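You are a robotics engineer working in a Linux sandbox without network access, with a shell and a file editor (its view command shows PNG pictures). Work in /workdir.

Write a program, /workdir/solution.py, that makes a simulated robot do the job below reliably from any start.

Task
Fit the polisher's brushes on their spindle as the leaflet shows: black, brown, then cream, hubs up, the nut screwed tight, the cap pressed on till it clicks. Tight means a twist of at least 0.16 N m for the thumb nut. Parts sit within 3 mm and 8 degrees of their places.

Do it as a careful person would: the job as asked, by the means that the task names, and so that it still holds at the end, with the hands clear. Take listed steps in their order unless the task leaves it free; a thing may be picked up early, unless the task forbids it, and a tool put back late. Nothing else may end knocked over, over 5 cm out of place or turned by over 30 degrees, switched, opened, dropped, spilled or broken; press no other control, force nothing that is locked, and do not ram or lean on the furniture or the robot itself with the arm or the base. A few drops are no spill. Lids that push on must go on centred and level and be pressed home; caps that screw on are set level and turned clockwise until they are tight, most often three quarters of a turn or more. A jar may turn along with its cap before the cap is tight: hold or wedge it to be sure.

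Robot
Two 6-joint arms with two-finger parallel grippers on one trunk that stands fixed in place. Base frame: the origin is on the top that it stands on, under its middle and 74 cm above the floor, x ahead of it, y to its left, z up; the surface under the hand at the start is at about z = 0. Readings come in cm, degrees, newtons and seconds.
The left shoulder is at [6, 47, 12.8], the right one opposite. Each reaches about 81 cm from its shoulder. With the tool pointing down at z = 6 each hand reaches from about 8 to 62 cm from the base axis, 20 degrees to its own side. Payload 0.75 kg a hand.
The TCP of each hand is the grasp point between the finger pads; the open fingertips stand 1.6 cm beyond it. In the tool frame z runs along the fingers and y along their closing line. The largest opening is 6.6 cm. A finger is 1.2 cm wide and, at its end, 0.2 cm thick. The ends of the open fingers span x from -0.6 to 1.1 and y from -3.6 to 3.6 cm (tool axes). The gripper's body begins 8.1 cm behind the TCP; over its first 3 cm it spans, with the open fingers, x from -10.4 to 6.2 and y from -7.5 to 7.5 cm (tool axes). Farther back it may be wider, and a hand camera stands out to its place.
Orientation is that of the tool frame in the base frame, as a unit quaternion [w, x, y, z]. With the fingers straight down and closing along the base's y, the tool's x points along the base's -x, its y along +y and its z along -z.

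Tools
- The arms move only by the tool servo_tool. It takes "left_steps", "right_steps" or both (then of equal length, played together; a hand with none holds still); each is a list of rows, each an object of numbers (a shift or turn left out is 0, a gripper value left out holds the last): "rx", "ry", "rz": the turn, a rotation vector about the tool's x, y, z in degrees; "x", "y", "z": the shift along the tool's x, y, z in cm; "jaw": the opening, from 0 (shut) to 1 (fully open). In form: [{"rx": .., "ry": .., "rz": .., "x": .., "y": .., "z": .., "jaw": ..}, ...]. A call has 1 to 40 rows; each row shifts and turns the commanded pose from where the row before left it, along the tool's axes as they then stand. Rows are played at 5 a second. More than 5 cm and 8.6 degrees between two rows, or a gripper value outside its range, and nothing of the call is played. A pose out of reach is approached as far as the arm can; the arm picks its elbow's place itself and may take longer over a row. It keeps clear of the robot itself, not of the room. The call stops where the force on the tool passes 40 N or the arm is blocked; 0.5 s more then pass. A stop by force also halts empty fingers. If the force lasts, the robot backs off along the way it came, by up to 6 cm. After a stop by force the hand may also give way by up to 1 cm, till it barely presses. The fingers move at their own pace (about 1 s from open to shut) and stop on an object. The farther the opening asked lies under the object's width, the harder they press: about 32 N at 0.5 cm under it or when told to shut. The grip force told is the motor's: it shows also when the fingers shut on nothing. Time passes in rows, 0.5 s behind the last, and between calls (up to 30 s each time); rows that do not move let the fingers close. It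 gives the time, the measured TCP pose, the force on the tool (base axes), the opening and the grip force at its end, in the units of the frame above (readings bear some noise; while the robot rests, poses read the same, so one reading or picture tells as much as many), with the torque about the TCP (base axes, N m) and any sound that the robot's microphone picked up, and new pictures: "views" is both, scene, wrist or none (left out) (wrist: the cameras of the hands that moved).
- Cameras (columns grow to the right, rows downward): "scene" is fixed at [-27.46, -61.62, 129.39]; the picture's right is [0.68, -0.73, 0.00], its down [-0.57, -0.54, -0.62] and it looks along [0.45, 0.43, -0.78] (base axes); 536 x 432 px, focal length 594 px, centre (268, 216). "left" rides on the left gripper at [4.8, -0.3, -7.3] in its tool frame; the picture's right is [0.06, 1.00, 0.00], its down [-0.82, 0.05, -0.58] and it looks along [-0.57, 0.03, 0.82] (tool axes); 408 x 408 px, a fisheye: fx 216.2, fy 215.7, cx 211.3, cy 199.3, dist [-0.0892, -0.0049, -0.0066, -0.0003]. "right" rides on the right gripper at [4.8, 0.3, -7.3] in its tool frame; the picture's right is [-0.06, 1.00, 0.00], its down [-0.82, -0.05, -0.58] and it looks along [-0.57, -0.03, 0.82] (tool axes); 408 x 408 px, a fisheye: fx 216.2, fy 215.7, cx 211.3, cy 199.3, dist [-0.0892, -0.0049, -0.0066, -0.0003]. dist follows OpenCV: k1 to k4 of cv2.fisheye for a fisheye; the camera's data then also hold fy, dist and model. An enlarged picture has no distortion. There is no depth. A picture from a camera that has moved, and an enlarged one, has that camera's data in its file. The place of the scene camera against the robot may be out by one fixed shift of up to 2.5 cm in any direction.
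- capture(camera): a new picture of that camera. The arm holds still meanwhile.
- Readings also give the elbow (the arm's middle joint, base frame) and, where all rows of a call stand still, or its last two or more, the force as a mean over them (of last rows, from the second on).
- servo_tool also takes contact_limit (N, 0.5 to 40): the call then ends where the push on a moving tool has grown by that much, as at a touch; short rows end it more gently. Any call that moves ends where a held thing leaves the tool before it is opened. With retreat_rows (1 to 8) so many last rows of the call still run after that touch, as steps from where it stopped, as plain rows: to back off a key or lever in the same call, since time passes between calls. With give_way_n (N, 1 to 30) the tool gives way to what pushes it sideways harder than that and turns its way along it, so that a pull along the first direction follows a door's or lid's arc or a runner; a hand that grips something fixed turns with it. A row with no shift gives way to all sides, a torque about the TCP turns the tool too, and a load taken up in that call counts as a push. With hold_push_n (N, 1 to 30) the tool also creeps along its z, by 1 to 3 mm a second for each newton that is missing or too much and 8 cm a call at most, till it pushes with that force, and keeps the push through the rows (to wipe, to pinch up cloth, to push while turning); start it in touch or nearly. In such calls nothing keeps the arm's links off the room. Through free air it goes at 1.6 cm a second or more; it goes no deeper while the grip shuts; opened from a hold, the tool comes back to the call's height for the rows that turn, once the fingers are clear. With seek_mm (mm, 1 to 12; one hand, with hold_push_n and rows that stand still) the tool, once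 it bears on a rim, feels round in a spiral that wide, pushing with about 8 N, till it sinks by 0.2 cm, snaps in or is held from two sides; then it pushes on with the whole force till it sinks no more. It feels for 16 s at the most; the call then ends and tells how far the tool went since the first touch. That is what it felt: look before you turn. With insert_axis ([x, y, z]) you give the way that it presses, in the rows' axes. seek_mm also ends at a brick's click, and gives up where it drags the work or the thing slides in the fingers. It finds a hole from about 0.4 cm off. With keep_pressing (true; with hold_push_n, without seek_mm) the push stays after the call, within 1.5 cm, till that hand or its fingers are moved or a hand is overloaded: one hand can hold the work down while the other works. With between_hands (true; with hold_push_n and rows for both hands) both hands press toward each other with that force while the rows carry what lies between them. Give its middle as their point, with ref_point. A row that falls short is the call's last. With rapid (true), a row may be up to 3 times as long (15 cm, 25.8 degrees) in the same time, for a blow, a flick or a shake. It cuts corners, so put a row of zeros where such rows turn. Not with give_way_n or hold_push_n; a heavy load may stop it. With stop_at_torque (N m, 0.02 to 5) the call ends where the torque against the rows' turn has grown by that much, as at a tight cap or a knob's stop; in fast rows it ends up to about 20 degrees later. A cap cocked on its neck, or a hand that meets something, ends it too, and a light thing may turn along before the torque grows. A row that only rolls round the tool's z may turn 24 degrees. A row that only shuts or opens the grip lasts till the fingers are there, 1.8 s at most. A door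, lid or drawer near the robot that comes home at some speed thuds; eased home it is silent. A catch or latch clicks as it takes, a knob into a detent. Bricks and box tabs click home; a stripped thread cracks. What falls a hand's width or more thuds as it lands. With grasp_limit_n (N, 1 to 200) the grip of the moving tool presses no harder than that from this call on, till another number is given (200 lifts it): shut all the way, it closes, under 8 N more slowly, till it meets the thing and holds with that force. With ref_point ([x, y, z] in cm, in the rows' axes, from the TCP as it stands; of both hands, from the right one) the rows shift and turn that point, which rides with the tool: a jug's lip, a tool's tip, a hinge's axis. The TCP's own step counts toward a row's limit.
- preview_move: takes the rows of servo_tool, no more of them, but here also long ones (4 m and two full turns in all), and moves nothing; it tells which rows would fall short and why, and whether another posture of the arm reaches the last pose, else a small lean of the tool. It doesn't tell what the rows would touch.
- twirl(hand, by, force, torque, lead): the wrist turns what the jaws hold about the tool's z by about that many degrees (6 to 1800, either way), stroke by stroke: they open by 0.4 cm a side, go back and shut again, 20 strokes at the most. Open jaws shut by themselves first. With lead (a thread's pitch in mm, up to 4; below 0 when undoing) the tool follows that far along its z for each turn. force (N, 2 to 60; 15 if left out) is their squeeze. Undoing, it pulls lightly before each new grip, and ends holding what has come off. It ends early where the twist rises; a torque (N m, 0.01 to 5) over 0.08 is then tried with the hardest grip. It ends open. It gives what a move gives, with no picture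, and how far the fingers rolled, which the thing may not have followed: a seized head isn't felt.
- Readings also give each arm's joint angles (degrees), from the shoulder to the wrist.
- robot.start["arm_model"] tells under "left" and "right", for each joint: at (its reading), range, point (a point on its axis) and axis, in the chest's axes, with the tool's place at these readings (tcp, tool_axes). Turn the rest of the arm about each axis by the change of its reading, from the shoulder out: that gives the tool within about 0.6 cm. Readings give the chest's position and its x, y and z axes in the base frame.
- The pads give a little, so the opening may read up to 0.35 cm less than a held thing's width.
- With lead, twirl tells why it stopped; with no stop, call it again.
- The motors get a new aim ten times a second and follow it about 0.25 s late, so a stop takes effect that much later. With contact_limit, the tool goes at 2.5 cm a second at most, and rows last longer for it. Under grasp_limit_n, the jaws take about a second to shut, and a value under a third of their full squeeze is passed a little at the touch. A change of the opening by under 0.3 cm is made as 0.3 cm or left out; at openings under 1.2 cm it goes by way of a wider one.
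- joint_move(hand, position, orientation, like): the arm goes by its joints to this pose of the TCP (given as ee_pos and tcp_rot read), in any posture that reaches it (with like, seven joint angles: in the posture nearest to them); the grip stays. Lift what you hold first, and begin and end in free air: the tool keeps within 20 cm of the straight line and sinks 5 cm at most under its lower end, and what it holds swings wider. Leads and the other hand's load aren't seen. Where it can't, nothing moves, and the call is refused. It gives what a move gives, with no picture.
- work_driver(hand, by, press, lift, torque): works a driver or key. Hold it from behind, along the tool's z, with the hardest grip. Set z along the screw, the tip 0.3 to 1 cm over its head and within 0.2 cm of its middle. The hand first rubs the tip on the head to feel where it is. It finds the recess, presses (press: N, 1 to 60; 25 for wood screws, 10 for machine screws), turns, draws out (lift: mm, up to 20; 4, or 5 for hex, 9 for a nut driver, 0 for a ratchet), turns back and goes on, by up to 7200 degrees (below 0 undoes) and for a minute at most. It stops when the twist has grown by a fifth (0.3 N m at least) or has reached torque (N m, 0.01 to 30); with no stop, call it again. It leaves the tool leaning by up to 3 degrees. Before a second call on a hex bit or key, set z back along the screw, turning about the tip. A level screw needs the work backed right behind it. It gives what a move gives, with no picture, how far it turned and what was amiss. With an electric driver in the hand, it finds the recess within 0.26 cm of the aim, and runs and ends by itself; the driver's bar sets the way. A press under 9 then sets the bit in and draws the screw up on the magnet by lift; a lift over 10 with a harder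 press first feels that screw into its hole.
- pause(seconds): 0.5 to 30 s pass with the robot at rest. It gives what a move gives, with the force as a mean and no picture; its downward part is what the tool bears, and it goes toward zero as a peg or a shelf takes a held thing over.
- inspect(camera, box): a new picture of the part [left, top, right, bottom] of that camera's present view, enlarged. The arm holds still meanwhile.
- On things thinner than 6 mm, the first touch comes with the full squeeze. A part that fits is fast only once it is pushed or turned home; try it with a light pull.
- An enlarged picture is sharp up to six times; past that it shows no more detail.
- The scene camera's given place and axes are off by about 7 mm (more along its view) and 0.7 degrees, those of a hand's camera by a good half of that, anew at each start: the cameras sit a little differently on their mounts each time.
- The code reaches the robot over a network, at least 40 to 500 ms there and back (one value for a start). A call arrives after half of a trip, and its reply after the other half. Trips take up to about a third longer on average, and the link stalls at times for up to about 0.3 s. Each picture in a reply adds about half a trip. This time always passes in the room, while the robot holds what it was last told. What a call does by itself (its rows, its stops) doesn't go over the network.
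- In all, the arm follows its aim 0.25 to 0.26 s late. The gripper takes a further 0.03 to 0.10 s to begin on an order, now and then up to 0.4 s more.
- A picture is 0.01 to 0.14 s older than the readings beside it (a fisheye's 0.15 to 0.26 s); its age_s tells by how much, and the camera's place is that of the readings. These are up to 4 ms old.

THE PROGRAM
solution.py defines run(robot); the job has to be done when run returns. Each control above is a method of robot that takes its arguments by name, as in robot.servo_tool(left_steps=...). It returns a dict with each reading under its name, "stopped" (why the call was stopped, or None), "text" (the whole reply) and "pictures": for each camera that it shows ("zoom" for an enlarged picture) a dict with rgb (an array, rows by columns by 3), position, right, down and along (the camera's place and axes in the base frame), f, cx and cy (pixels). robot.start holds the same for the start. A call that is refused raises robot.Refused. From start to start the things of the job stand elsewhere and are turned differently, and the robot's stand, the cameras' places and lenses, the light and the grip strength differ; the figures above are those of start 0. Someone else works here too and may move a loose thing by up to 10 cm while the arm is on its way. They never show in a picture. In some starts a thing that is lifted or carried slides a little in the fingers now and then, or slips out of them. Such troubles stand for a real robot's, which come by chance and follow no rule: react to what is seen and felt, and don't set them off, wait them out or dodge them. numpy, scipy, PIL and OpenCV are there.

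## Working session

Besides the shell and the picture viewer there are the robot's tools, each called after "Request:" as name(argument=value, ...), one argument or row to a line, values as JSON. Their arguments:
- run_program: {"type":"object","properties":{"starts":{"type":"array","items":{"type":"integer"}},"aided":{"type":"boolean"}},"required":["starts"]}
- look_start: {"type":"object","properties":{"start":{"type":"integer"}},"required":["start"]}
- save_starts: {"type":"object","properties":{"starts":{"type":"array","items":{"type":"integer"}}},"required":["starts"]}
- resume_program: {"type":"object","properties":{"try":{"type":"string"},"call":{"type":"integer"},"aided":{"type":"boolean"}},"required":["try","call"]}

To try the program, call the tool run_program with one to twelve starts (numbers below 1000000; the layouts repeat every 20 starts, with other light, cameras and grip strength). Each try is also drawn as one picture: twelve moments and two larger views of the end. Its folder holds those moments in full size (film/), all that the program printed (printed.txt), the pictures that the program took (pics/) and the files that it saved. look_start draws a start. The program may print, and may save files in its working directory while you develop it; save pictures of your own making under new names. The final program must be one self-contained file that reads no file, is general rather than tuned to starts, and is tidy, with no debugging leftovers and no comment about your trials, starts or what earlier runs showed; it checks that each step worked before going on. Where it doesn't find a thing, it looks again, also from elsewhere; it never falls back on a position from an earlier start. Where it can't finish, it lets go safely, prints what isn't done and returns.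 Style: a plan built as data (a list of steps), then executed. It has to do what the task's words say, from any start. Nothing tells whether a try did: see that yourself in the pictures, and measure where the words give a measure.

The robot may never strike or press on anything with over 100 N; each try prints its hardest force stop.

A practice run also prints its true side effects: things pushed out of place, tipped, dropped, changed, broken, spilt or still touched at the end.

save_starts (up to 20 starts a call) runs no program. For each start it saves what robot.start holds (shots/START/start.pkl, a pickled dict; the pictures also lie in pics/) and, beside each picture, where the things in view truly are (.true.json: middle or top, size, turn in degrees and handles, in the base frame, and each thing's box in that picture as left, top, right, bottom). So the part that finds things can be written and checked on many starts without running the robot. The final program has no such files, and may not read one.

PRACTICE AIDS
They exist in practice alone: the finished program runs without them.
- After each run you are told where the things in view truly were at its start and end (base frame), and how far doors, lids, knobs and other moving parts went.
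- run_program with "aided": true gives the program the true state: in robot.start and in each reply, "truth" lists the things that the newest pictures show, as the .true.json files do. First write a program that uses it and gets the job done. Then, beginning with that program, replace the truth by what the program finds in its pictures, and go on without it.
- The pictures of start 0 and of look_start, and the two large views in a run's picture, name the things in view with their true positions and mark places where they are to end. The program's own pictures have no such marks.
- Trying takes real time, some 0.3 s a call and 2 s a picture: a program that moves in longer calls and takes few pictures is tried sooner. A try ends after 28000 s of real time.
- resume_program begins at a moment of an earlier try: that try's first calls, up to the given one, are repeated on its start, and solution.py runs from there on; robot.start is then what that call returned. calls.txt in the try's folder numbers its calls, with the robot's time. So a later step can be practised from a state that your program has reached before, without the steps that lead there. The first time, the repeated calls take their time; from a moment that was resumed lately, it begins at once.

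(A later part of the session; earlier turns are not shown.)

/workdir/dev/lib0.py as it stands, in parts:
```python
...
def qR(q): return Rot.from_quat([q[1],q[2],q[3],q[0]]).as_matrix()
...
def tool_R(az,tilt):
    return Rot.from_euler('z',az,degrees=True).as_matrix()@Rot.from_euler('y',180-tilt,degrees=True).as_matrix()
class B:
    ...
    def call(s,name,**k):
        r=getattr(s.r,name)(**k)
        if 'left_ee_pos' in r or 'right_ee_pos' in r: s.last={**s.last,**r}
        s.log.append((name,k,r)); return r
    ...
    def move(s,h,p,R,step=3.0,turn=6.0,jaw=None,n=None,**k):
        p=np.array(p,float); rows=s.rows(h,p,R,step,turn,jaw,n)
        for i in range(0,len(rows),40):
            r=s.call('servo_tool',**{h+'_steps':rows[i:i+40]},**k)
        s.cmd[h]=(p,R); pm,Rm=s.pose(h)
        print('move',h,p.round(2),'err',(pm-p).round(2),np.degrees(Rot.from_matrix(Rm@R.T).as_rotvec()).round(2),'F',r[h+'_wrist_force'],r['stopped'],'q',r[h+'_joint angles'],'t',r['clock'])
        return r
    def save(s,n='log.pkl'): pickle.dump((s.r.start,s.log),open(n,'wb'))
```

Request:
run_program(
  starts=[0],
  aided=true,
)

```text
start 0: the program ran to its end; ended at 54 s after 60 calls; force stops 0; side effects: none; picture: runs/003_start0/film.png
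truly, at the start (base frame, cm): brush flange middle [15.5, 7.2, 0.5], turned 165.0 degrees; wheel brush middle [54.2, 12.6, 1.8], turned -71.0 degrees; spacer ring middle [43.5, 22.8, 0.6], turned 107.0 degrees; wheel brush middle [41.7, -16.9, 1.8], turned -144.0 degrees; spacer ring middle [54.2, -2.3, 0.6], turned 39.0 degrees; wheel brush middle [39.8, 37.0, 1.8], turned -168.0 degrees; brush flange middle [44.8, -29.4, 0.5], turned 19.0 degrees; ball bearing middle [16.0, -2.0, 0.5], turned 19.0 degrees; thumb nut middle [25.8, 21.1, 0.7], turned -137.0 degrees; end cap middle [29.6, 1.4, 0.8], turned 84.0 degrees
truly, at the end (base frame, cm): brush flange middle [15.5, 7.2, 0.5], turned 165.0 degrees; wheel brush middle [54.2, 12.6, 1.8], turned -71.0 degrees; spacer ring middle [43.5, 22.8, 0.6], turned 107.0 degrees; wheel brush middle [41.7, -16.9, 1.8], turned -144.0 degrees; spacer ring middle [54.2, -2.3, 0.6], turned 39.0 degrees; wheel brush middle [39.8, 37.0, 1.8], turned -168.0 degrees; brush flange middle [44.8, -29.4, 0.5], turned 19.0 degrees; ball bearing middle [16.0, -2.0, 0.5], turned 19.0 degrees; end cap middle [29.6, 1.4, 0.8], turned 84.0 degrees
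 [0.25 0.03 0.28] F [2.4, -4.3, 1.4] None q [53.0, -4.2, 0.0, 88.1, 0.6, 76.3, -1.9] t 27.9
move left [25.8 21.1 15. ] err [ 0.19 -0.32 -0.15] [ 0.33 -0.01  0.22] F [2.8, -2.1, 0.7] None q [52.8, -12.4, 0.0, 120.3, -0.3, 57.5, 0.5] t 29.6
move left [25.8 21.1  7. ] err [ 0.21 -0.33  0.48] [-0.44 -0.54  0.17] F [0.3, -0.3, 3.4] None q [52.8, -6.4, 0.0, 129.9, -0.4, 40.8, 0.6] t 31.1
1.89 times; it has an f, cx and cy of its own
move left [25.8 21.1 15. ] err [-0.14  0.23 -0.61] [0.89 0.36 0.28] F [0.4, -0.9, -2.3] None q [52.8, -13.0, 0.0, 121.7, -0.5, 57.3, 0.7] t 32.8
move left [43.5 22.8 15. ] err [-0.48  0.29 -0.15] [-0.05  0.51 -0.35] F [-3.9, 2.2, -1.9] None q [32.7, 7.9, 0.0, 96.6, 0.4, 60.9, -0.6] t 34.7
move left [43.5 22.8  7. ] err [ 0.07 -0.1   0.38] [-0.36 -0.12 -0.37] F [0.7, -0.7, 1.4] None q [32.7, 13.7, 0.0, 103.9, 0.5, 47.1, -0.7] t 36.2
1.89 times; it has an f, cx and cy of its own
move left [43.5 22.8 15. ] err [-0.34  0.18 -1.38] [ 0.72  1.6  -0.2 ] F [1.2, 0.3, -2.4] None q [32.7, 9.5, 0.0, 96.7, 0.4, 60.5, -0.5] t 37.9
move left [39.8 37.  15. ] err [-0.08 -0.05 -0.31] [-0.4   0.66 -0.05] F [3.8, -1.2, 1.3] None q [16.2, -8.1, 0.0, 116.2, 0.7, 57.5, -0.5] t 39.6
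move left [39.8 37.   7. ] err [ 0.1  -0.12  0.49] [-0.68 -0.46 -0.06] F [0.6, -0.4, 0.7] None q [16.3, -2.2, 0.0, 125.1, 0.9, 41.6, -0.8] t 41.1
1.89 times; it has an f, cx and cy of its own
move left [39.8 37.  15. ] err [-0.3   0.03 -0.78] [-0.32  1.23 -0.06] F [0.1, -0.6, -2.7] None q [16.2, -7.9, 0.0, 116.9, 0.8, 57.2, -0.7] t 42.9
move left [15.5  7.2 15. ] err [ 0.04  0.39 -0.25] [ 0.35 -0.65  0.02] F [-1.5, 4.0, -1.7] None q [76.7, 1.4, 0.0, 105.2, -0.8, 58.6, 0.3] t 46.2
move left [15.5  7.2  7. ] err [ 0.12 -0.14  0.52] [-0.21 -0.66 -0.16] F [0.3, -0.6, 1.8] None q [76.7, 7.4, 0.0, 112.6, -0.8, 44.6, 0.3] t 47.7
1.89 times; it has an f, cx and cy of its own
move left [15.5  7.2 15. ] err [ 0.08  0.21 -1.13] [ 1.63 -0.34 -0.  ] F [0.3, -0.8, -1.4] None q [76.7, 2.9, 0.0, 104.8, -0.8, 58.7, 0.3] t 49.4
move left [16. -2. 15.] err [ 0.11  0.25 -0.22] [ 0.34 -0.41  0.07] F [-0.1, 5.8, -1.9] None q [78.5, 18.5, 0.0, 81.6, -0.6, 65.2, 0.3] t 50.9
move left [16. -2.  7.] err [ 0.16 -0.15  0.54] [-0.3  -0.64  0.01] F [0.2, -0.7, 1.0] None q [78.5, 22.9, 0.0, 89.3, -0.6, 52.5, 0.2] t 52.4
1.89 times; it has an f, cx and cy of its own
move left [16. -2. 15.] err [ 0.1   0.34 -1.56] [ 1.87 -0.17  0.06] F [-0.3, -0.1, -2.9] None q [78.5, 19.8, 0.0, 82.0, -0.7, 65.0, 0.3] t 54.2
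```

```bash
cd /workdir; head -110 runs/003_start0/printed.txt | grep -v -e '^right' -e chest | cut -c1-220; ls runs/003_start0 runs/003_start0/pics | tr '\n' ' '; cat > dev/sheet.py <<'EOF'
import sys, glob, numpy as np
from PIL import Image, ImageDraw
def sheet(files,out,c=4,sz=None):
    ims=[]
    for f in files:
        im=Image.open(f).convert('RGB')
        if sz: im.thumbnail((sz,sz))
        ImageDraw.Draw(im).text((3,3),f.split('/')[-1][:-4],fill=(255,255,0)); ims.append(im)
    w=max(i.width for i in ims); h=max(i.height for i in ims)
    S=Image.new('RGB',(w*min(c,len(ims)),h*((len(ims)+c-1)//c)))
    for k,i in enumerate(ims): S.paste(i,(k%c*w,k//c*h))
    S.save(out)
if __name__=='__main__':
    run=glob.glob(f'runs/{int(sys.argv[1]):03d}_*')[0]
    ids=[]
    for a in sys.argv[2].split(','):
        if '-' in a: x,y=a.split('-'); ids+=range(int(x),int(y)+1)
        else: ids.append(int(a))
    fs=[f for i in ids for f in sorted(glob.glob(f'{run}/pics/{i:03d}_*.png'))]
    sheet(fs,'dev/s.png',int(sys.argv[3]) if len(sys.argv)>3 else 4,int(sys.argv[4]) if len(sys.argv)>4 else None)
EOF
python3 dev/sheet.py 3 1-12
```

```text
clock: 0.8
left_ee_pos: [29.49, 19.61, 37.32]
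left_tcp_rot: [-0.004, 0.001, 1.0, 0.005]
left_wrist_force: [1.0, -0.5, 1.7]
left_mean force: [1.17, -0.86, 1.41]
left_torque: [0.08, 0.06, 0.0]
left_gripper_width: 6.59
left_gripper_force: 0.0
left_joint angles: [49.4, 9.7, 0.0, 48.2, 0.0, 122.9, 49.3]
left_elbow: [13.09, 38.71, 41.37]
left joints allow a turn about the tool's z of: [220.0, -120.0]
clock: 1.7
left_ee_pos: [29.49, 19.61, 37.31]
left_tcp_rot: [-0.004, 0.001, 1.0, 0.005]
left_wrist_force: [0.2, -1.0, 2.2]
left_mean force: [0.67, -1.08, 1.52]
left_torque: [0.09, 0.1, -0.01]
left_gripper_width: 6.59
left_gripper_force: 0.0
left_joint angles: [49.4, 9.7, 0.0, 48.2, 0.0, 122.9, 49.3]
left_elbow: [13.09, 38.71, 41.37]
left joints allow a turn about the tool's z of: [220.0, -120.0]
clock: 2.6
left_ee_pos: [29.49, 19.61, 37.31]
left_tcp_rot: [-0.004, 0.001, 1.0, 0.005]
left_wrist_force: [0.9, 0.1, 2.0]
left_mean force: [1.13, -0.95, 1.92]
left_torque: [0.06, 0.07, 0.01]
left_gripper_width: 6.59
left_gripper_force: 0.0
left_joint angles: [49.4, 9.7, 0.0, 48.2, 0.0, 122.9, 49.3]
left_elbow: [13.09, 38.71, 41.37]
left joints allow a turn about the tool's z of: [220.0, -120.0]
clock: 4.2
left_ee_pos: [29.49, 19.61, 37.3]
left_tcp_rot: [-0.004, 0.001, 1.0, 0.005]
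left_wrist_force: [1.1, -0.8, 1.6]
left_mean force: [0.72, -1.2, 1.71]
left_torque: [0.05, 0.06, 0.03]
left_gripper_width: 6.59
left_gripper_force: 0.0
left_joint angles: [49.4, 9.7, 0.0, 48.2, 0.0, 122.9, 49.3]
left_elbow: [13.09, 38.71, 41.37]
move left [32.  8. 30.] err [ 0.24 -0.18 -0.74] [1.07 0.25 0.29] F [4.2, -4.3, 3.0] None q [56.7, 3.6, 0.0, 78.0, -1.3, 69.5, 2.0] t 7.1
[32.21, 7.81, 29.24]
[32.21, 7.82, 29.24]
[32.2, 7.82, 29.25]
move left [36.3  1.  25. ] err [-0.02  0.32 -0.2 ] [0.8  0.41 0.25] F [-3.0, 4.2, -1.5] None q [56.9, 15.2, 0.0, 72.6, -1.5, 58.1, 2.5] t 11.4
2.36 times; it has an f, cx and cy of its own
0.44 times; it has an f, cx and cy of its own
move left [36.4  1.  25. ] err [-0.13  0.19 -0.18] [0.6  0.35 0.28] F [-3.0, 5.7, -1.0] None q [57.0, 15.4, 0.0, 72.4, -1.6, 58.0, 2.6] t 13.0
move left [36.5  1.  25. ] err [-0.22  0.17 -0.18] [0.6  0.35 0.28] F [-3.4, 3.8, -1.3] None q [57.0, 15.4, 0.0, 72.4, -1.6, 58.0, 2.6] t 13.9
move left [36.6  1.  25. ] err [-0.23  0.11 -0.27] [0.66 0.32 0.09] F [-2.3, 3.9, -1.6] None q [57.0, 15.6, 0.0, 72.2, -1.6, 58.0, 2.4] t 14.7
move left [36.7  1.  25. ] err [-0.32  0.09 -0.25] [0.66 0.32 0.09] F [-3.1, 4.5, -1.1] None q [57.0, 15.6, 0.0, 72.1, -1.6, 58.0, 2.4] t 15.6
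move left [36.6  1.  25. ] err [-0.21  0.08 -0.23] [0.58 0.24 0.2 ] F [-2.5, 5.0, -2.7] None q [57.0, 15.6, 0.0, 72.1, -1.5, 58.0, 2.4] t 16.5
move left [36.5  1.  25. ] err [-0.1   0.08 -0.22] [0.58 0.24 0.2 ] F [-2.0, 2.3, -1.6] None q [57.0, 15.7, 0.0, 72.1, -1.5, 58.0, 2.4] t 17.4
move left [36.4  1.  25. ] err [ 0.01  0.05 -0.2 ] [0.55 0.09 0.07] F [-0.6, 0.1, 1.3] None q [57.0, 15.7, 0.0, 72.0, -1.5, 57.9, 2.4] t 18.2
move left [36.3  1.  25. ] err [ 0.11  0.04 -0.2 ] [0.49 0.29 0.17] F [0.7, -0.4, 1.3] None q [57.0, 15.7, 0.0, 72.1, -1.5, 57.9, 2.5] t 19.1
move left [36.3  1.  25.1] err [ 0.11  0.04 -0.31] [0.49 0.29 0.17] F [0.3, 0.1, -0.9] None q [57.0, 15.7, 0.0, 72.1, -1.6, 57.9, 2.5] t 19.9
move left [36.3  1.  25.2] err [ 0.11  0.04 -0.41] [0.49 0.29 0.17] F [-0.8, 1.2, -1.3] None q [57.0, 15.7, 0.0, 72.1, -1.6, 57.9, 2.5] t 20.8
move left [36.3  1.  25.3] err [ 0.06  0.1  -0.56] [0.68 0.43 0.17] F [-1.5, 1.4, -2.2] None q [57.0, 15.7, 0.0, 72.0, -1.6, 58.2, 2.5] t 21.7
move left [36.3  1.  25.4] err [ 0.04  0.14 -0.59] [0.8  0.41 0.25] F [-2.8, 4.0, -2.6] None q [57.0, 15.7, 0.0, 71.9, -1.6, 58.4, 2.5] t 22.6
move left [36.3  1.  25.3] err [ 0.04  0.13 -0.46] [0.8  0.41 0.25] F [-1.6, 1.6, -0.5] None q [57.0, 15.7, 0.0, 71.8, -1.6, 58.4, 2.5] t 23.4
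move left [36.3  1.  25.2] err [ 0.04  0.12 -0.35] [0.8  0.41 0.25] F [-1.0, 0.7, -0.9] None q [57.0, 15.7, 0.0, 71.8, -1.6, 58.4, 2.5] t 24.3
move left [36.3  1.  25.1] err [ 0.09  0.07 -0.19] [0.49 0.29 0.17] F [0.2, -0.4, 0.4] None q [57.0, 15.7, 0.0, 71.8, -1.6, 58.1, 2.5] t 25.2
move left [36.3  1.  25. ] err [ 0.12 -0.01 -0.07] [0.42 0.16 0.13] F [1.8, -3.5, 1.6] None q [57.0, 15.7, 0.0, 71.9, -1.6, 57.9, 2.5] t 26.0
runs/003_start0: calls.txt film film.png log.pkl pics printed.txt solution.py  runs/003_start0/pics: 000_left.json 000_left.png 000_right.json 000_right.png 000_scene.json 000_scene.png 007_left.json 007_left.png 012_left.json 012_left.png 013_zoom.json 013_zoom.png 014_zoom.json 014_zoom.png 037_left.json 037_left.png 039_left.json 039_left.png 040_zoom.json 040_zoom.png 044_left.json 044_left.png 046_left.json 046_left.png 047_zoom.json 047_zoom.png 050_left.json 050_left.png 053_left.json 053_left.png 054_zoom.json 054_zoom.png 058_left.json 058_left.png 060_left.json 060_left.png 061_zoom.json 061_zoom.png 064_left.json 064_left.png 067_left.json 067_left.png 068_zoom.json 068_zoom.png 
```

View /workdir/dev/s.png

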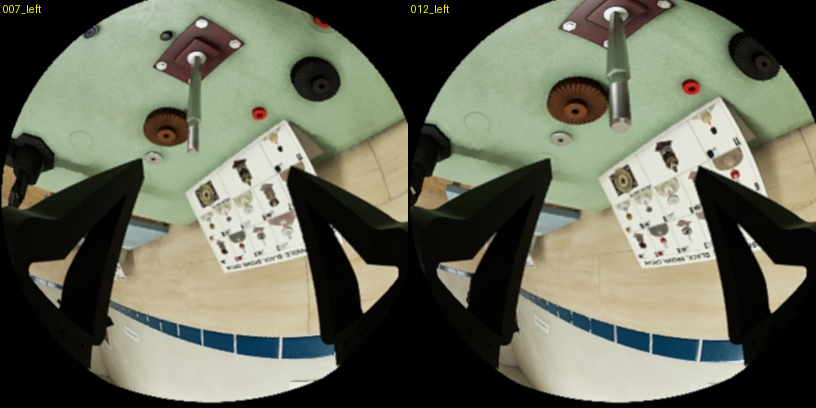

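```bash
cd /workdir; python3 dev/sheet.py 3 13,14,39,40,46,47,53,54,60,61,67,68; cat runs/003_start0/pics/013_zoom.json; echo; cat runs/003_start0/pics/012_left.json; echo;  cat runs/003_start0/pics/014_zoom.json; echo; cat runs/003_start0/pics/040_zoom.json
```

```text
{"position": [31.34, 7.73, 28.2], "right": [0.7875, 0.6155, -0.0332], "down": [0.241, -0.2579, 0.9356], "along": [0.5673, -0.7447, -0.3514], "f": 511.1, "cx": 208.1, "cy": 352.7, "age_s": 0.231}
{"position": [31.34, 7.74, 28.19], "right": [0.7874, 0.6156, -0.0332], "down": [0.2414, -0.2583, 0.9355], "along": [0.5672, -0.7445, -0.3519], "f": 216.2, "cx": 211.3, "cy": 199.3, "fy": 215.7, "dist": [-0.0892, -0.0049, -0.0066, -0.0003], "model": "fisheye", "age_s": 0.224}
{"position": [31.34, 7.72, 28.2], "right": [0.7875, 0.6154, -0.0332], "down": [0.2409, -0.2578, 0.9357], "along": [0.5673, -0.7448, -0.3512], "f": 95.1, "cx": 203.8, "cy": 203.8, "age_s": 0.238}
{"position": [21.72, 25.89, 13.23], "right": [0.7574, 0.6528, -0.0136], "down": [0.4194, -0.4704, 0.7764], "along": [0.5004, -0.5937, -0.6301], "f": 408.1, "cx": 208.0, "cy": 444.5, "age_s": 0.212}
```

View /workdir/dev/s.png

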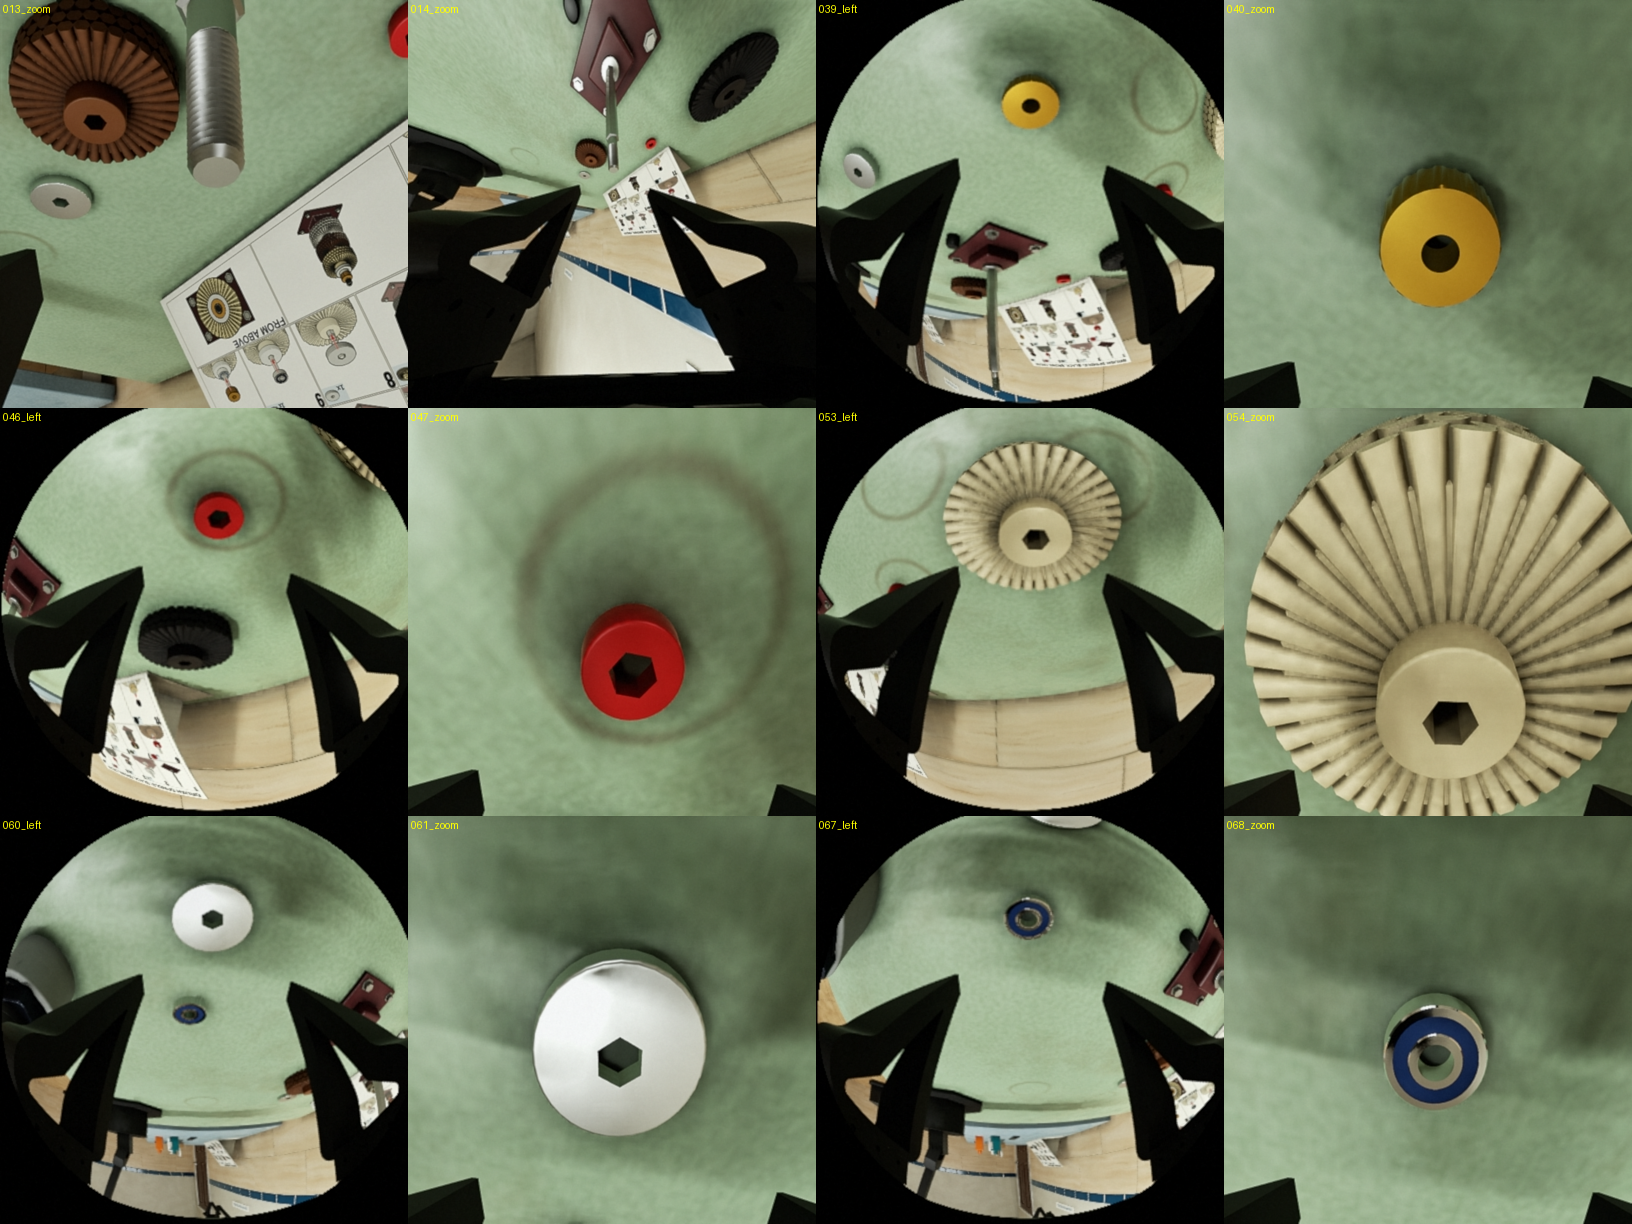

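```bash
cd /workdir; cat > dev/kin.py <<'EOF'
import numpy as np, math
from scipy.spatial.transform import Rotation as Rot
def Rx(a): c,s=math.cos(a),math.sin(a); return np.array([[1,0,0],[0,c,-s],[0,s,c]])
def Ry(a): c,s=math.cos(a),math.sin(a); return np.array([[c,0,s],[0,1,0],[-s,0,c]])
def Rz(a): c,s=math.cos(a),math.sin(a); return np.array([[c,-s,0],[s,c,0],[0,0,1]])
SH={'left':np.array([6,47,12.8]),'right':np.array([6,-47,12.8])}
SG={'left':np.array([-1,1,1,-1,1,-1]),'right':np.ones(6)}
UP=np.array([5.955,0,30.0]); FORE=30.0; HAND=19.97
def q6(h,j): return np.radians(np.delete(np.array(j,float),2))*SG[h]
def fk(h,q,full=False):
    R1=Rz(q[0]); R2=R1@Ry(q[1]); e=SH[h]+R2@UP; R3=R2@Ry(q[2]); w=e+R3[:,2]*FORE
    R4=R3@Rz(q[3]); R5=R4@Ry(q[4]); R6=R5@Rz(q[5]); p=w+R6[:,2]*HAND
    if full: return p,R6,[SH[h],SH[h],e,e,w,w],[R1[:,2],R2[:,1],R3[:,1],R4[:,2],R5[:,1],R6[:,2]]
    return p,R6
def ik(h,p,R):
    w=p-R[:,2]*HAND-SH[h]; q0=math.atan2(w[1],w[0]); r=math.hypot(w[0],w[1]); L=np.linalg.norm(UP); a0=math.atan2(UP[0],UP[2])
    d=math.hypot(r,w[2]); c=(d*d-L*L-FORE**2)/(2*L*FORE)
    if abs(c)>1: return None
    b=math.acos(c); q1=math.atan2(r,w[2])-math.atan2(FORE*math.sin(b),L+FORE*math.cos(b))-a0; q2=b+a0
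    M=(Rz(q0)@Ry(q1+q2)).T@R
    return np.array([q0,q1,q2,math.atan2(M[1,2],M[0,2]),math.acos(np.clip(M[2,2],-1,1)),math.atan2(M[2,1],-M[2,0])])
EOF
cat > dev/a2.py <<'EOF'
import sys; sys.path.insert(0,'dev')
from kin import *; from lib0 import *
np.set_printoptions(precision=2,suppress=True,linewidth=200)
start,log=pickle.load(open(sys.argv[1],'rb'))
h='left'
for hh in ('left','right'):
    m=start['arm_model'][hh]; print(fk(hh,q6(hh,m['at']))[0],start[hh+'_ee_pos'], np.degrees(ik(hh,np.array(start[hh+'_ee_pos']),qR(start[hh+'_tcp_rot']))),m['at'])
p,R=np.array(start[h+'_ee_pos']),qR(start[h+'_tcp_rot']); qp=ik(h,p,R)
for n,k,r in log:
    if n=='servo_tool':
        for row in k[h+'_steps']:
            p=p+R@[row.get(a,0) for a in 'xyz']; R=R@Rot.from_rotvec(np.radians([row.get('r'+a,0) for a in 'xyz'])).as_matrix()
        qc=ik(h,p,R); qm=q6(h,r[h+'_joint angles']); qi=ik(h,np.array(r[h+'_ee_pos']),qR(r[h+'_tcp_rot']))
        print(len(k[h+'_steps']),r['clock'],'dq',np.degrees(qc-qp),'err',np.degrees(qi-qc),'fk',fk(h,qm)[0]-r[h+'_ee_pos']); qp=qc
EOF
python3 dev/a2.py runs/003_start0/log.pkl
```

```text
[29.47 19.61 37.33] [29.49, 19.61, 37.32] [-49.4    9.67  48.3    0.03 122.77 -49.27] [49.4, 9.73, 0.0, 48.18, 0.0, 122.91, 49.26]
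[ 30.07 -46.97  32.49] [30.08, -46.97, 32.48] [  0.07 -19.09  90.93  -0.   108.85  -0.16] [0.07, -19.09, 0.0, 90.91, -0.01, 108.9, -0.19]
1 0.8 dq [0. 0. 0. 0. 0. 0.] err [0. 0. 0. 0. 0. 0.] fk [-0.02  0.01  0.02]
1 1.7 dq [0. 0. 0. 0. 0. 0.] err [ 0.   -0.02  0.05 -0.   -0.03 -0.  ] fk [-0.02  0.01  0.03]
1 2.6 dq [0. 0. 0. 0. 0. 0.] err [ 0.   -0.02  0.05 -0.   -0.03 -0.  ] fk [-0.02  0.01  0.03]
11 7.1 dq [ -7.27  -7.13  29.99   0.86 -53.58  47.51] err [-0.1   1.02 -0.19  0.55  0.2  -0.34] fk [0.   0.   0.01]
1 8.2 dq [0. 0. 0. 0. 0. 0.] err [-0.03  0.91  0.03  0.3  -0.05 -0.2 ] fk [ 0.   -0.   -0.04]
1 9.1 dq [0. 0. 0. 0. 0. 0.] err [-0.02  0.89  0.05  0.29 -0.05 -0.19] fk [-0.01  0.01  0.04]
1 9.9 dq [0. 0. 0. 0. 0. 0.] err [-0.04  0.89  0.05  0.3  -0.03 -0.2 ] fk [-0.    0.01  0.03]
4 11.4 dq [ -0.39  12.76  -5.86   0.51 -11.89  -0.68] err [ 0.11 -0.05  0.12  0.17  0.82 -0.13] fk [0.01 0.03 0.01]
1 13.0 dq [ 0.11  0.12 -0.17 -0.08  0.05  0.13] err [-0.09 -0.06  0.18  0.28  0.59 -0.42] fk [ 0.03  0.02 -0.04]
1 13.9 dq [ 0.11  0.12 -0.17 -0.08  0.05  0.13] err [-0.21 -0.13  0.28  0.35  0.56 -0.56] fk [ 0.02  0.04 -0.04]
1 14.7 dq [ 0.11  0.12 -0.17 -0.08  0.05  0.13] err [-0.23 -0.03  0.28  0.3   0.48 -0.36] fk [-0.02  0.02  0.  ]
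1 15.6 dq [ 0.11  0.12 -0.17 -0.07  0.05  0.13] err [-0.34 -0.1   0.35  0.38  0.49 -0.49] fk [-0.01  0.01  0.06]
1 16.5 dq [-0.11 -0.12  0.17  0.07 -0.05 -0.13] err [-0.27 -0.02  0.23  0.43  0.41 -0.54] fk [-0.05  0.01  0.04]
1 17.4 dq [-0.11 -0.12  0.17  0.08 -0.05 -0.13] err [-0.15  0.11  0.02  0.34  0.49 -0.39] fk [-0.04 -0.01 -0.07]
1 18.2 dq [-0.11 -0.12  0.17  0.08 -0.05 -0.13] err [-0.05  0.23 -0.14  0.29  0.42 -0.12] fk [-0.02 -0.03  0.  ]
1 19.1 dq [-0.11 -0.12  0.17  0.08 -0.05 -0.13] err [ 0.1   0.4  -0.41  0.06  0.58 -0.07] fk [-0.04  0.01 -0.07]
1 19.9 dq [ 0.    0.01 -0.2  -0.    0.2   0.01] err [ 0.1   0.39 -0.18  0.07  0.36 -0.07] fk [-0.01  0.02 -0.06]
1 20.8 dq [ 0.    0.01 -0.21 -0.    0.2   0.01] err [ 0.1   0.38  0.02  0.07  0.17 -0.08] fk [-0.01  0.02 -0.06]
1 21.7 dq [ 0.    0.01 -0.21 -0.    0.2   0.01] err [ 0.09  0.35  0.25  0.06  0.21 -0.08] fk [0.   0.01 0.  ]
1 22.6 dq [ 0.    0.01 -0.21 -0.    0.2   0.01] err [ 0.05  0.31  0.35  0.22  0.24 -0.22] fk [ 0.01 -0.   -0.03]
1 23.4 dq [ 0.   -0.01  0.21  0.   -0.2  -0.01] err [ 0.04  0.34  0.05  0.22  0.51 -0.22] fk [ 0.02 -0.01  0.01]
1 24.3 dq [ 0.   -0.01  0.21  0.   -0.2  -0.01] err [ 0.03  0.37 -0.2   0.22  0.73 -0.23] fk [ 0.02 -0.   -0.  ]
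1 25.2 dq [ 0.   -0.01  0.21  0.   -0.2  -0.01] err [ 0.1   0.32 -0.32  0.06  0.56 -0.07] fk [ 0.02 -0.03 -0.  ]
1 26.0 dq [ 0.   -0.01  0.2   0.   -0.2  -0.01] err [ 0.05  0.43 -0.66  0.13  0.67 -0.07] fk [ 0.01  0.03 -0.06]
6 27.9 dq [  4.31 -20.16  15.61  -2.19  19.54   4.74] err [-0.29  0.7  -0.01  0.32 -0.48 -0.56] fk [-0.02 -0.01 -0.01]
5 29.6 dq [  0.14  -8.54  32.97   0.79 -19.45  -2.3 ] err [-0.28  0.94 -0.65  0.4  -0.03 -0.64] fk [ 0.01  0.02 -0.02]
3 31.1 dq [  0.     7.24   9.62   0.   -16.86  -0.  ] err [-0.22 -0.21 -0.73  0.4   0.27 -0.63] fk [0.01 0.   0.01]
3 32.8 dq [ 0.   -7.24 -9.62 -0.   16.86  0.  ] err [-0.17  0.41  0.66  0.43 -0.15 -0.61] fk [-0.01  0.03 -0.01]
6 34.7 dq [ 19.77  21.98 -25.52  -0.     3.55  -0.  ] err [ 0.18 -0.72  1.2  -0.51 -0.07  0.68] fk [ 0.02 -0.02  0.01]
3 36.2 dq [  0.     5.41   8.75   0.   -14.16   0.  ] err [ 0.1  -0.29 -0.33 -0.48  0.33  0.72] fk [ 0.02  0.02 -0.  ]
3 37.9 dq [ 0.   -5.41 -8.75 -0.   14.16 -0.  ] err [ 0.1   0.98  1.1  -0.37 -0.34  0.41] fk [-0.01  0.02 -0.02]
5 39.6 dq [ 16.35 -17.03  20.54  -0.    -3.52  -0.  ] err [ 0.24  0.37  0.14 -0.74  0.02  0.53] fk [-0.02  0.05 -0.01]
3 41.1 dq [  0.     6.89   9.28   0.   -16.16  -0.  ] err [ 0.18 -0.63 -0.24 -0.85  0.23  0.73] fk [-0.05  0.01 -0.02]
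3 42.9 dq [ 0.   -6.89 -9.28 -0.   16.16  0.  ] err [ 0.32  0.55  0.8  -0.86 -0.26  0.67] fk [-0.05  0.01 -0.05]
13 46.2 dq [-60.09  10.3  -11.82   0.     1.51   0.  ] err [-0.18 -0.43  0.99  0.87 -0.37 -0.46] fk [0.02 0.01 0.02]
3 47.7 dq [  0.     6.03   8.82   0.   -14.84   0.  ] err [-0.16 -0.4  -0.52  0.81  0.57 -0.42] fk [0.01 0.03 0.01]
3 49.4 dq [-0.   -6.03 -8.82 -0.   14.84 -0.  ] err [-0.18  1.13  0.59  0.85 -0.21 -0.44] fk [ 0.02 -0.    0.06]
4 50.9 dq [ -1.89  16.86 -23.3   -0.     6.44   0.  ] err [-0.01 -0.21  0.7   0.52 -0.24 -0.17] fk [-0.    0.02  0.  ]
3 52.4 dq [  0.     4.39   9.09   0.   -13.48  -0.  ] err [-0.08 -0.3  -0.55  0.73  0.43 -0.38] fk [ 0.01 -0.01 -0.02]
3 54.2 dq [ 0.   -4.39 -9.09 -0.   13.48  0.  ] err [-0.03  1.1   1.06  0.6  -0.36 -0.21] fk [ 0.02  0.01 -0.01]
```

```bash
cd /workdir; cat > dev/cam.py <<'EOF'
import numpy as np, cv2
class Cam:
    def __init__(s,p):
        s.rgb=p.get('rgb'); s.o=np.array(p['position'],float); R=np.array([p['right'],p['down'],p['along']],float).T
        u,_,v=np.linalg.svd(R); s.R=u@v
        s.f=np.array([p['f'],p.get('fy',p['f'])]); s.c=np.array([p['cx'],p['cy']]); s.k=p.get('dist') if p.get('model')=='fisheye' else None
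    def pc(s,q):
        if s.k is None: return q[...,:2]/np.maximum(q[...,2:],1e-3)*s.f+s.c
        r=np.hypot(q[...,0],q[...,1]); t=np.arctan2(r,q[...,2]); t=np.minimum(t,1.35); t2=t*t; k=s.k
        d=t*(1+t2*(k[0]+t2*(k[1]+t2*(k[2]+t2*k[3]))))
        return q[...,:2]*(d/np.maximum(r,1e-9))[...,None]*s.f+s.c
    def proj(s,P): return s.pc((np.asarray(P,float)-s.o)@s.R)
    def rayc(s,uv):
        x=(np.asarray(uv,float)-s.c)/s.f
        if s.k is None: d=np.concatenate([x,np.ones_like(x[...,:1])],-1); return d/np.linalg.norm(d,axis=-1,keepdims=True)
        r=np.maximum(np.linalg.norm(x,axis=-1),1e-9); T=np.linspace(0,1.35,500); t2=T*T; k=s.k
        t=np.interp(r,T*(1+t2*(k[0]+t2*(k[1]+t2*(k[2]+t2*k[3])))),T)
        return np.concatenate([x*(np.sin(t)/r)[...,None],np.cos(t)[...,None]],-1)
    def hit(s,uv,z):
        d=s.rayc(uv)@s.R.T; return s.o+d*((z-s.o[2])/d[...,2:])
def circ(c,r,n=48):
    a=np.linspace(0,2*np.pi,n,endpoint=False); return np.array(c)+np.stack([r*np.cos(a),r*np.sin(a),0*a],1)
EOF
cat > dev/a3.py <<'EOF'
import sys; sys.path.insert(0,'dev')
from kin import *; from lib0 import *; from cam import *
start,log=pickle.load(open(sys.argv[1],'rb'))
ims=[]
for r in [start]+[r for n,k,r in log if n=='capture']:
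    c=Cam(r['pictures']['left']); im=c.rgb.copy()
    for t in start['truth']:
        P=circ([*t['centre'][:2],t['foot_top_z'][1]],t['size'][0]/2 if t['size'][0]<6 else 1.6)
        cv2.polylines(im,[(c.proj(P)*16).astype(np.int32)],True,(255,0,255),1,cv2.LINE_AA,4)
    ims.append(im)
ims=ims[:12]
cv2.imwrite('dev/s.png',np.vstack([np.hstack(ims[i:i+4]) for i in (0,4,8)])[...,::-1])
print(log[6][2].keys())
EOF
python3 dev/a3.py runs/003_start0/log.pkl
```

```text
dict_keys(['stopped', 'text', 'clock', 'left_ee_pos', 'left_tcp_rot', 'left_wrist_force', 'left_mean force', 'left_torque', 'left_gripper_width', 'left_gripper_force', 'left_joint angles', 'left_elbow', 'right_ee_pos', 'right_tcp_rot', 'right_wrist_force', 'right_mean force', 'right_torque', 'right_gripper_width', 'right_gripper_force', 'right_joint angles', 'right_elbow', "left joints allow a turn about the tool's z of", 'chest position', 'chest axes', 'truth', 'pictures'])
```

View /workdir/dev/s.png

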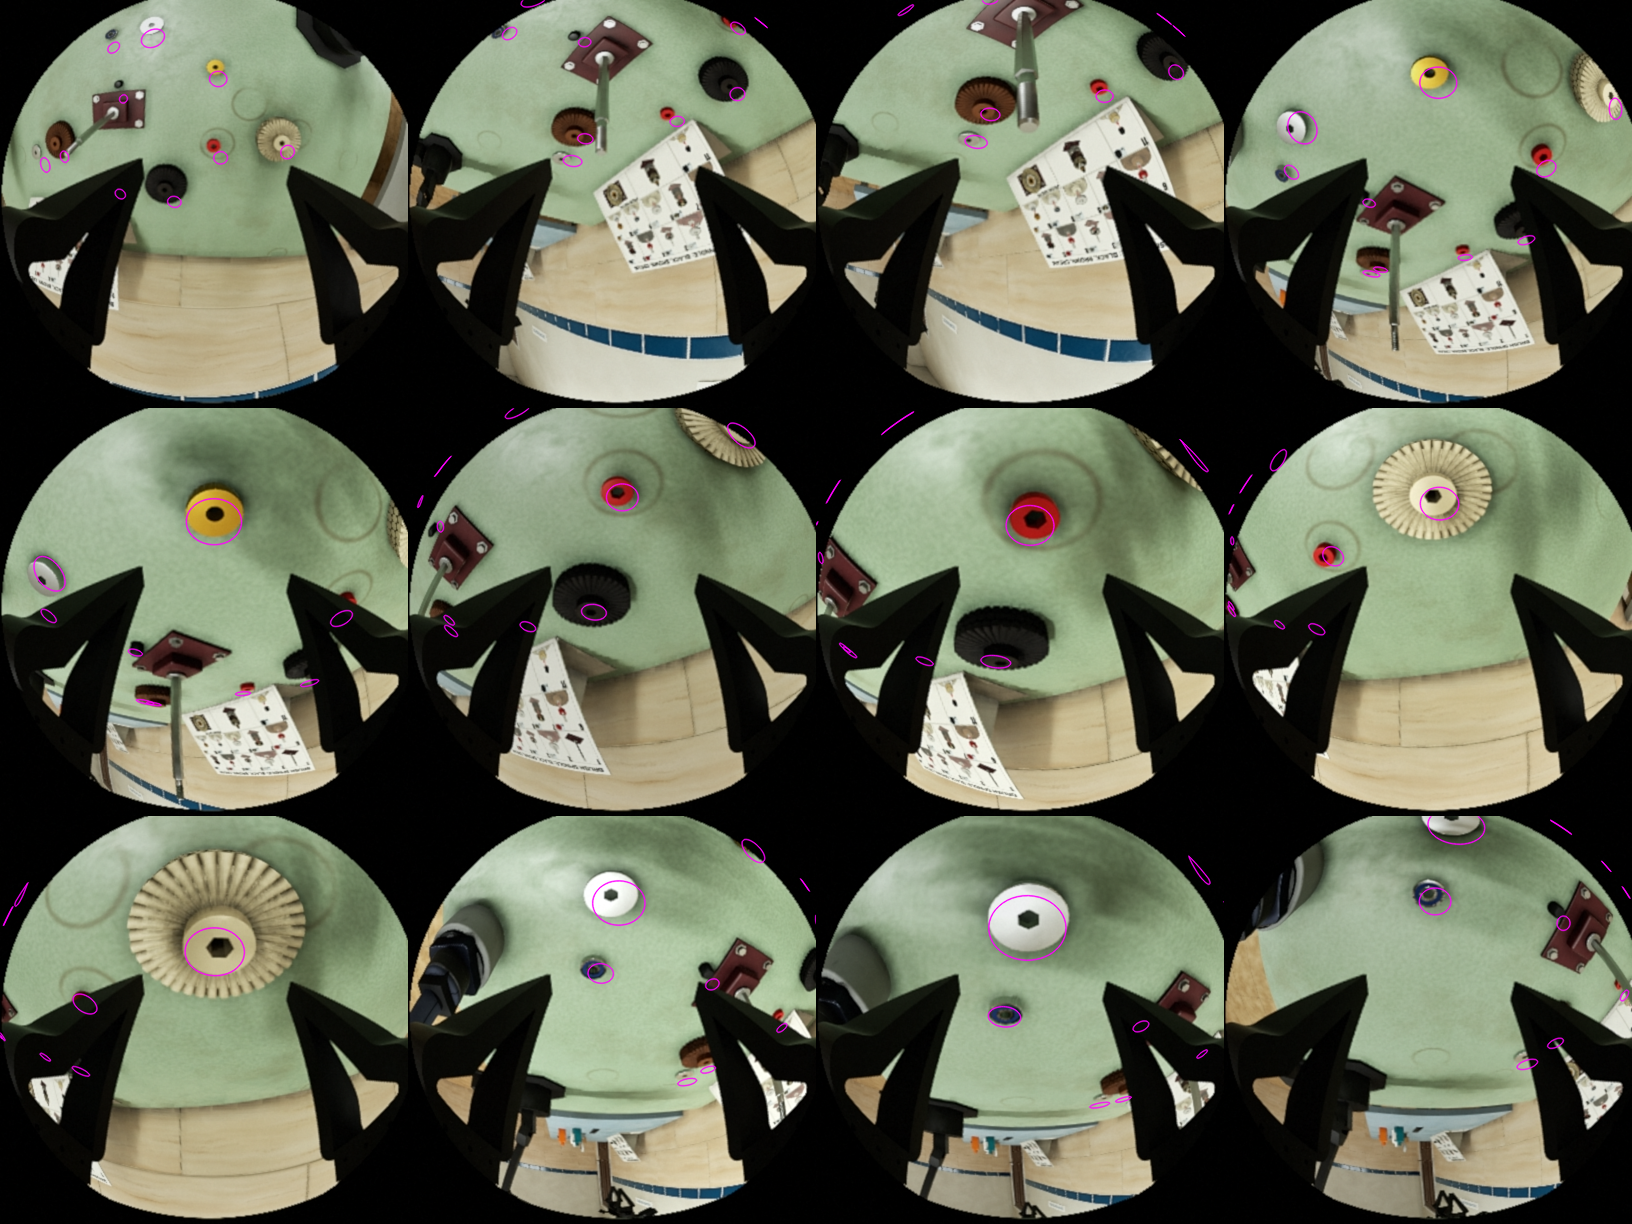

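```bash
cd /workdir; (cat dev/lib0.py dev/kin.py dev/cam.py) > solution.py; cat >> solution.py <<'EOF'
def run(robot):
    b=B(robot); h='left'
    def zoom(P,w):
        c=Cam(b.cap['pictures'][h]); u=c.proj(P)-[5,8]
        b.call('inspect',camera=h,box=[int(u[0]-w),int(u[1]-w),int(u[0]+w),int(u[1]+w)])
    def shot(): b.cap=b.call('capture',camera=h)
    S=np.array([36.1,1.1,0])
    b.move(h,[33,6,27],tool_R(-55,25)); shot(); zoom(S+[0,0,19],35); zoom(S+[0,0,2],60); zoom([29.6,1.4,1],30)
    b.move(h,[33.5,5,22],tool_R(-55,25)); shot(); zoom(S+[0,0,17.6],35); zoom(S+[0,0,21],35)
    b.move(h,[33,6,27],tool_R(-55,25))
    b.move(h,[48,18,22],tool_R(-35,25))
    b.move(h,[54.2,12.6,9],tool_R(-35,25)); shot(); zoom([54.2,12.6,3.6],40); zoom([54.2,12.6,3.6],90)
    b.move(h,[48,18,22],tool_R(-35,25))
    rng=np.random.default_rng(0)
    for i in range(36):
        while True:
            p=np.array([rng.uniform(18,48),rng.uniform(8,32),rng.uniform(26,34) if i<12 else rng.uniform(10,24)])
            if i>=12 and (p[1]<16 or p[0]>42): continue
            az=np.degrees(np.arctan2(p[1]-47,p[0]-6))+rng.uniform(-60,40); R=tool_R(az,rng.uniform(-5,25))@Rz(rng.uniform(-.5,.5))
            q=ik(h,p,R)
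            if q is not None and q[4]<2.1 and q[2]>0.6 and q[4]>0.4: break
        b.move(h,p,R); shot()
    b.save()
EOF
```

```text
(no output)
```

Request:
run_program(
  starts=[0],
  aided=true,
)

```text
start 0: the program crashed; ended at 4 s after 4 calls; force stops 0; side effects: none; picture: runs/004_start0/film.png
truly, at the start (base frame, cm): brush flange middle [15.5, 7.2, 0.5], turned 165.0 degrees; wheel brush middle [54.2, 12.6, 1.8], turned -71.0 degrees; spacer ring middle [43.5, 22.8, 0.6], turned 107.0 degrees; wheel brush middle [41.7, -16.9, 1.8], turned -144.0 degrees; spacer ring middle [54.2, -2.3, 0.6], turned 39.0 degrees; wheel brush middle [39.8, 37.0, 1.8], turned -168.0 degrees; brush flange middle [44.8, -29.4, 0.5], turned 19.0 degrees; ball bearing middle [16.0, -2.0, 0.5], turned 19.0 degrees; thumb nut middle [25.8, 21.1, 0.7], turned -137.0 degrees; end cap middle [29.6, 1.4, 0.8], turned 84.0 degrees
truly, at the end (base frame, cm): brush flange middle [15.5, 7.2, 0.5], turned 165.0 degrees; wheel brush middle [54.2, 12.6, 1.8], turned -71.0 degrees; spacer ring middle [43.5, 22.8, 0.6], turned 107.0 degrees; wheel brush middle [41.7, -16.9, 1.8], turned -144.0 degrees; spacer ring middle [54.2, -2.3, 0.6], turned 39.0 degrees; wheel brush middle [39.8, 37.0, 1.8], turned -168.0 degrees; brush flange middle [44.8, -29.4, 0.5], turned 19.0 degrees; ball bearing middle [16.0, -2.0, 0.5], turned 19.0 degrees; thumb nut middle [25.8, 21.1, 0.7], turned -137.0 degrees; end cap middle [29.6, 1.4, 0.8], turned 84.0 degrees
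move left [33.  6. 27.] err [0.04 0.17 0.48] [-0.33 -0.46  0.34] F [0.6, -0.5, 1.9] None q [57.0, 9.2, 0.0, 73.1, -1.3, 72.3, 2.4] t 2.9
Traceback (most recent call last):
  File "solution.py", line 85, in run
    b.move(h,[33,6,27],tool_R(-55,25)); shot(); zoom(S+[0,0,19],35); zoom(S+[0,0,2],60); zoom([29.6,1.4,1],30)
                                                                     ~~~~^^^^^^^^^^^^^^
  File "solution.py", line 82, in zoom
    b.call('inspect',camera=h,box=[int(u[0]-w),int(u[1]-w),int(u[0]+w),int(u[1]+w)])
    ~~~~~~^^^^^^^^^^^^^^^^^^^^^^^^^^^^^^^^^^^^^^^^^^^^^^^^^^^^^^^^^^^^^^^^^^^^^^^^^^
  File "solution.py", line 14, in call
    r=getattr(s.r,name)(**k)
Refused: -1 is not a number from 0 to 408
```

```bash
cd /workdir; python3 -c "
import sys,glob; sys.path.insert(0,'dev')
from sheet import sheet
sheet(sorted(glob.glob('runs/004_start0/pics/*zoom.png')),'dev/s.png')"
```

```text
(no output)
```

View /workdir/dev/s.png

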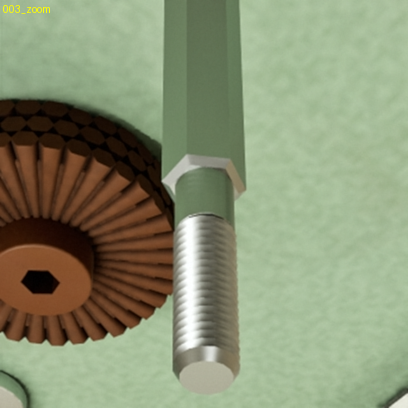

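```bash
cd /workdir; sed -i 's/u=c.proj(P)-\[5,8\]/u=np.clip(c.proj(P)-[5,8],w,408-w)/' solution.py
```

```text
(no output)
```

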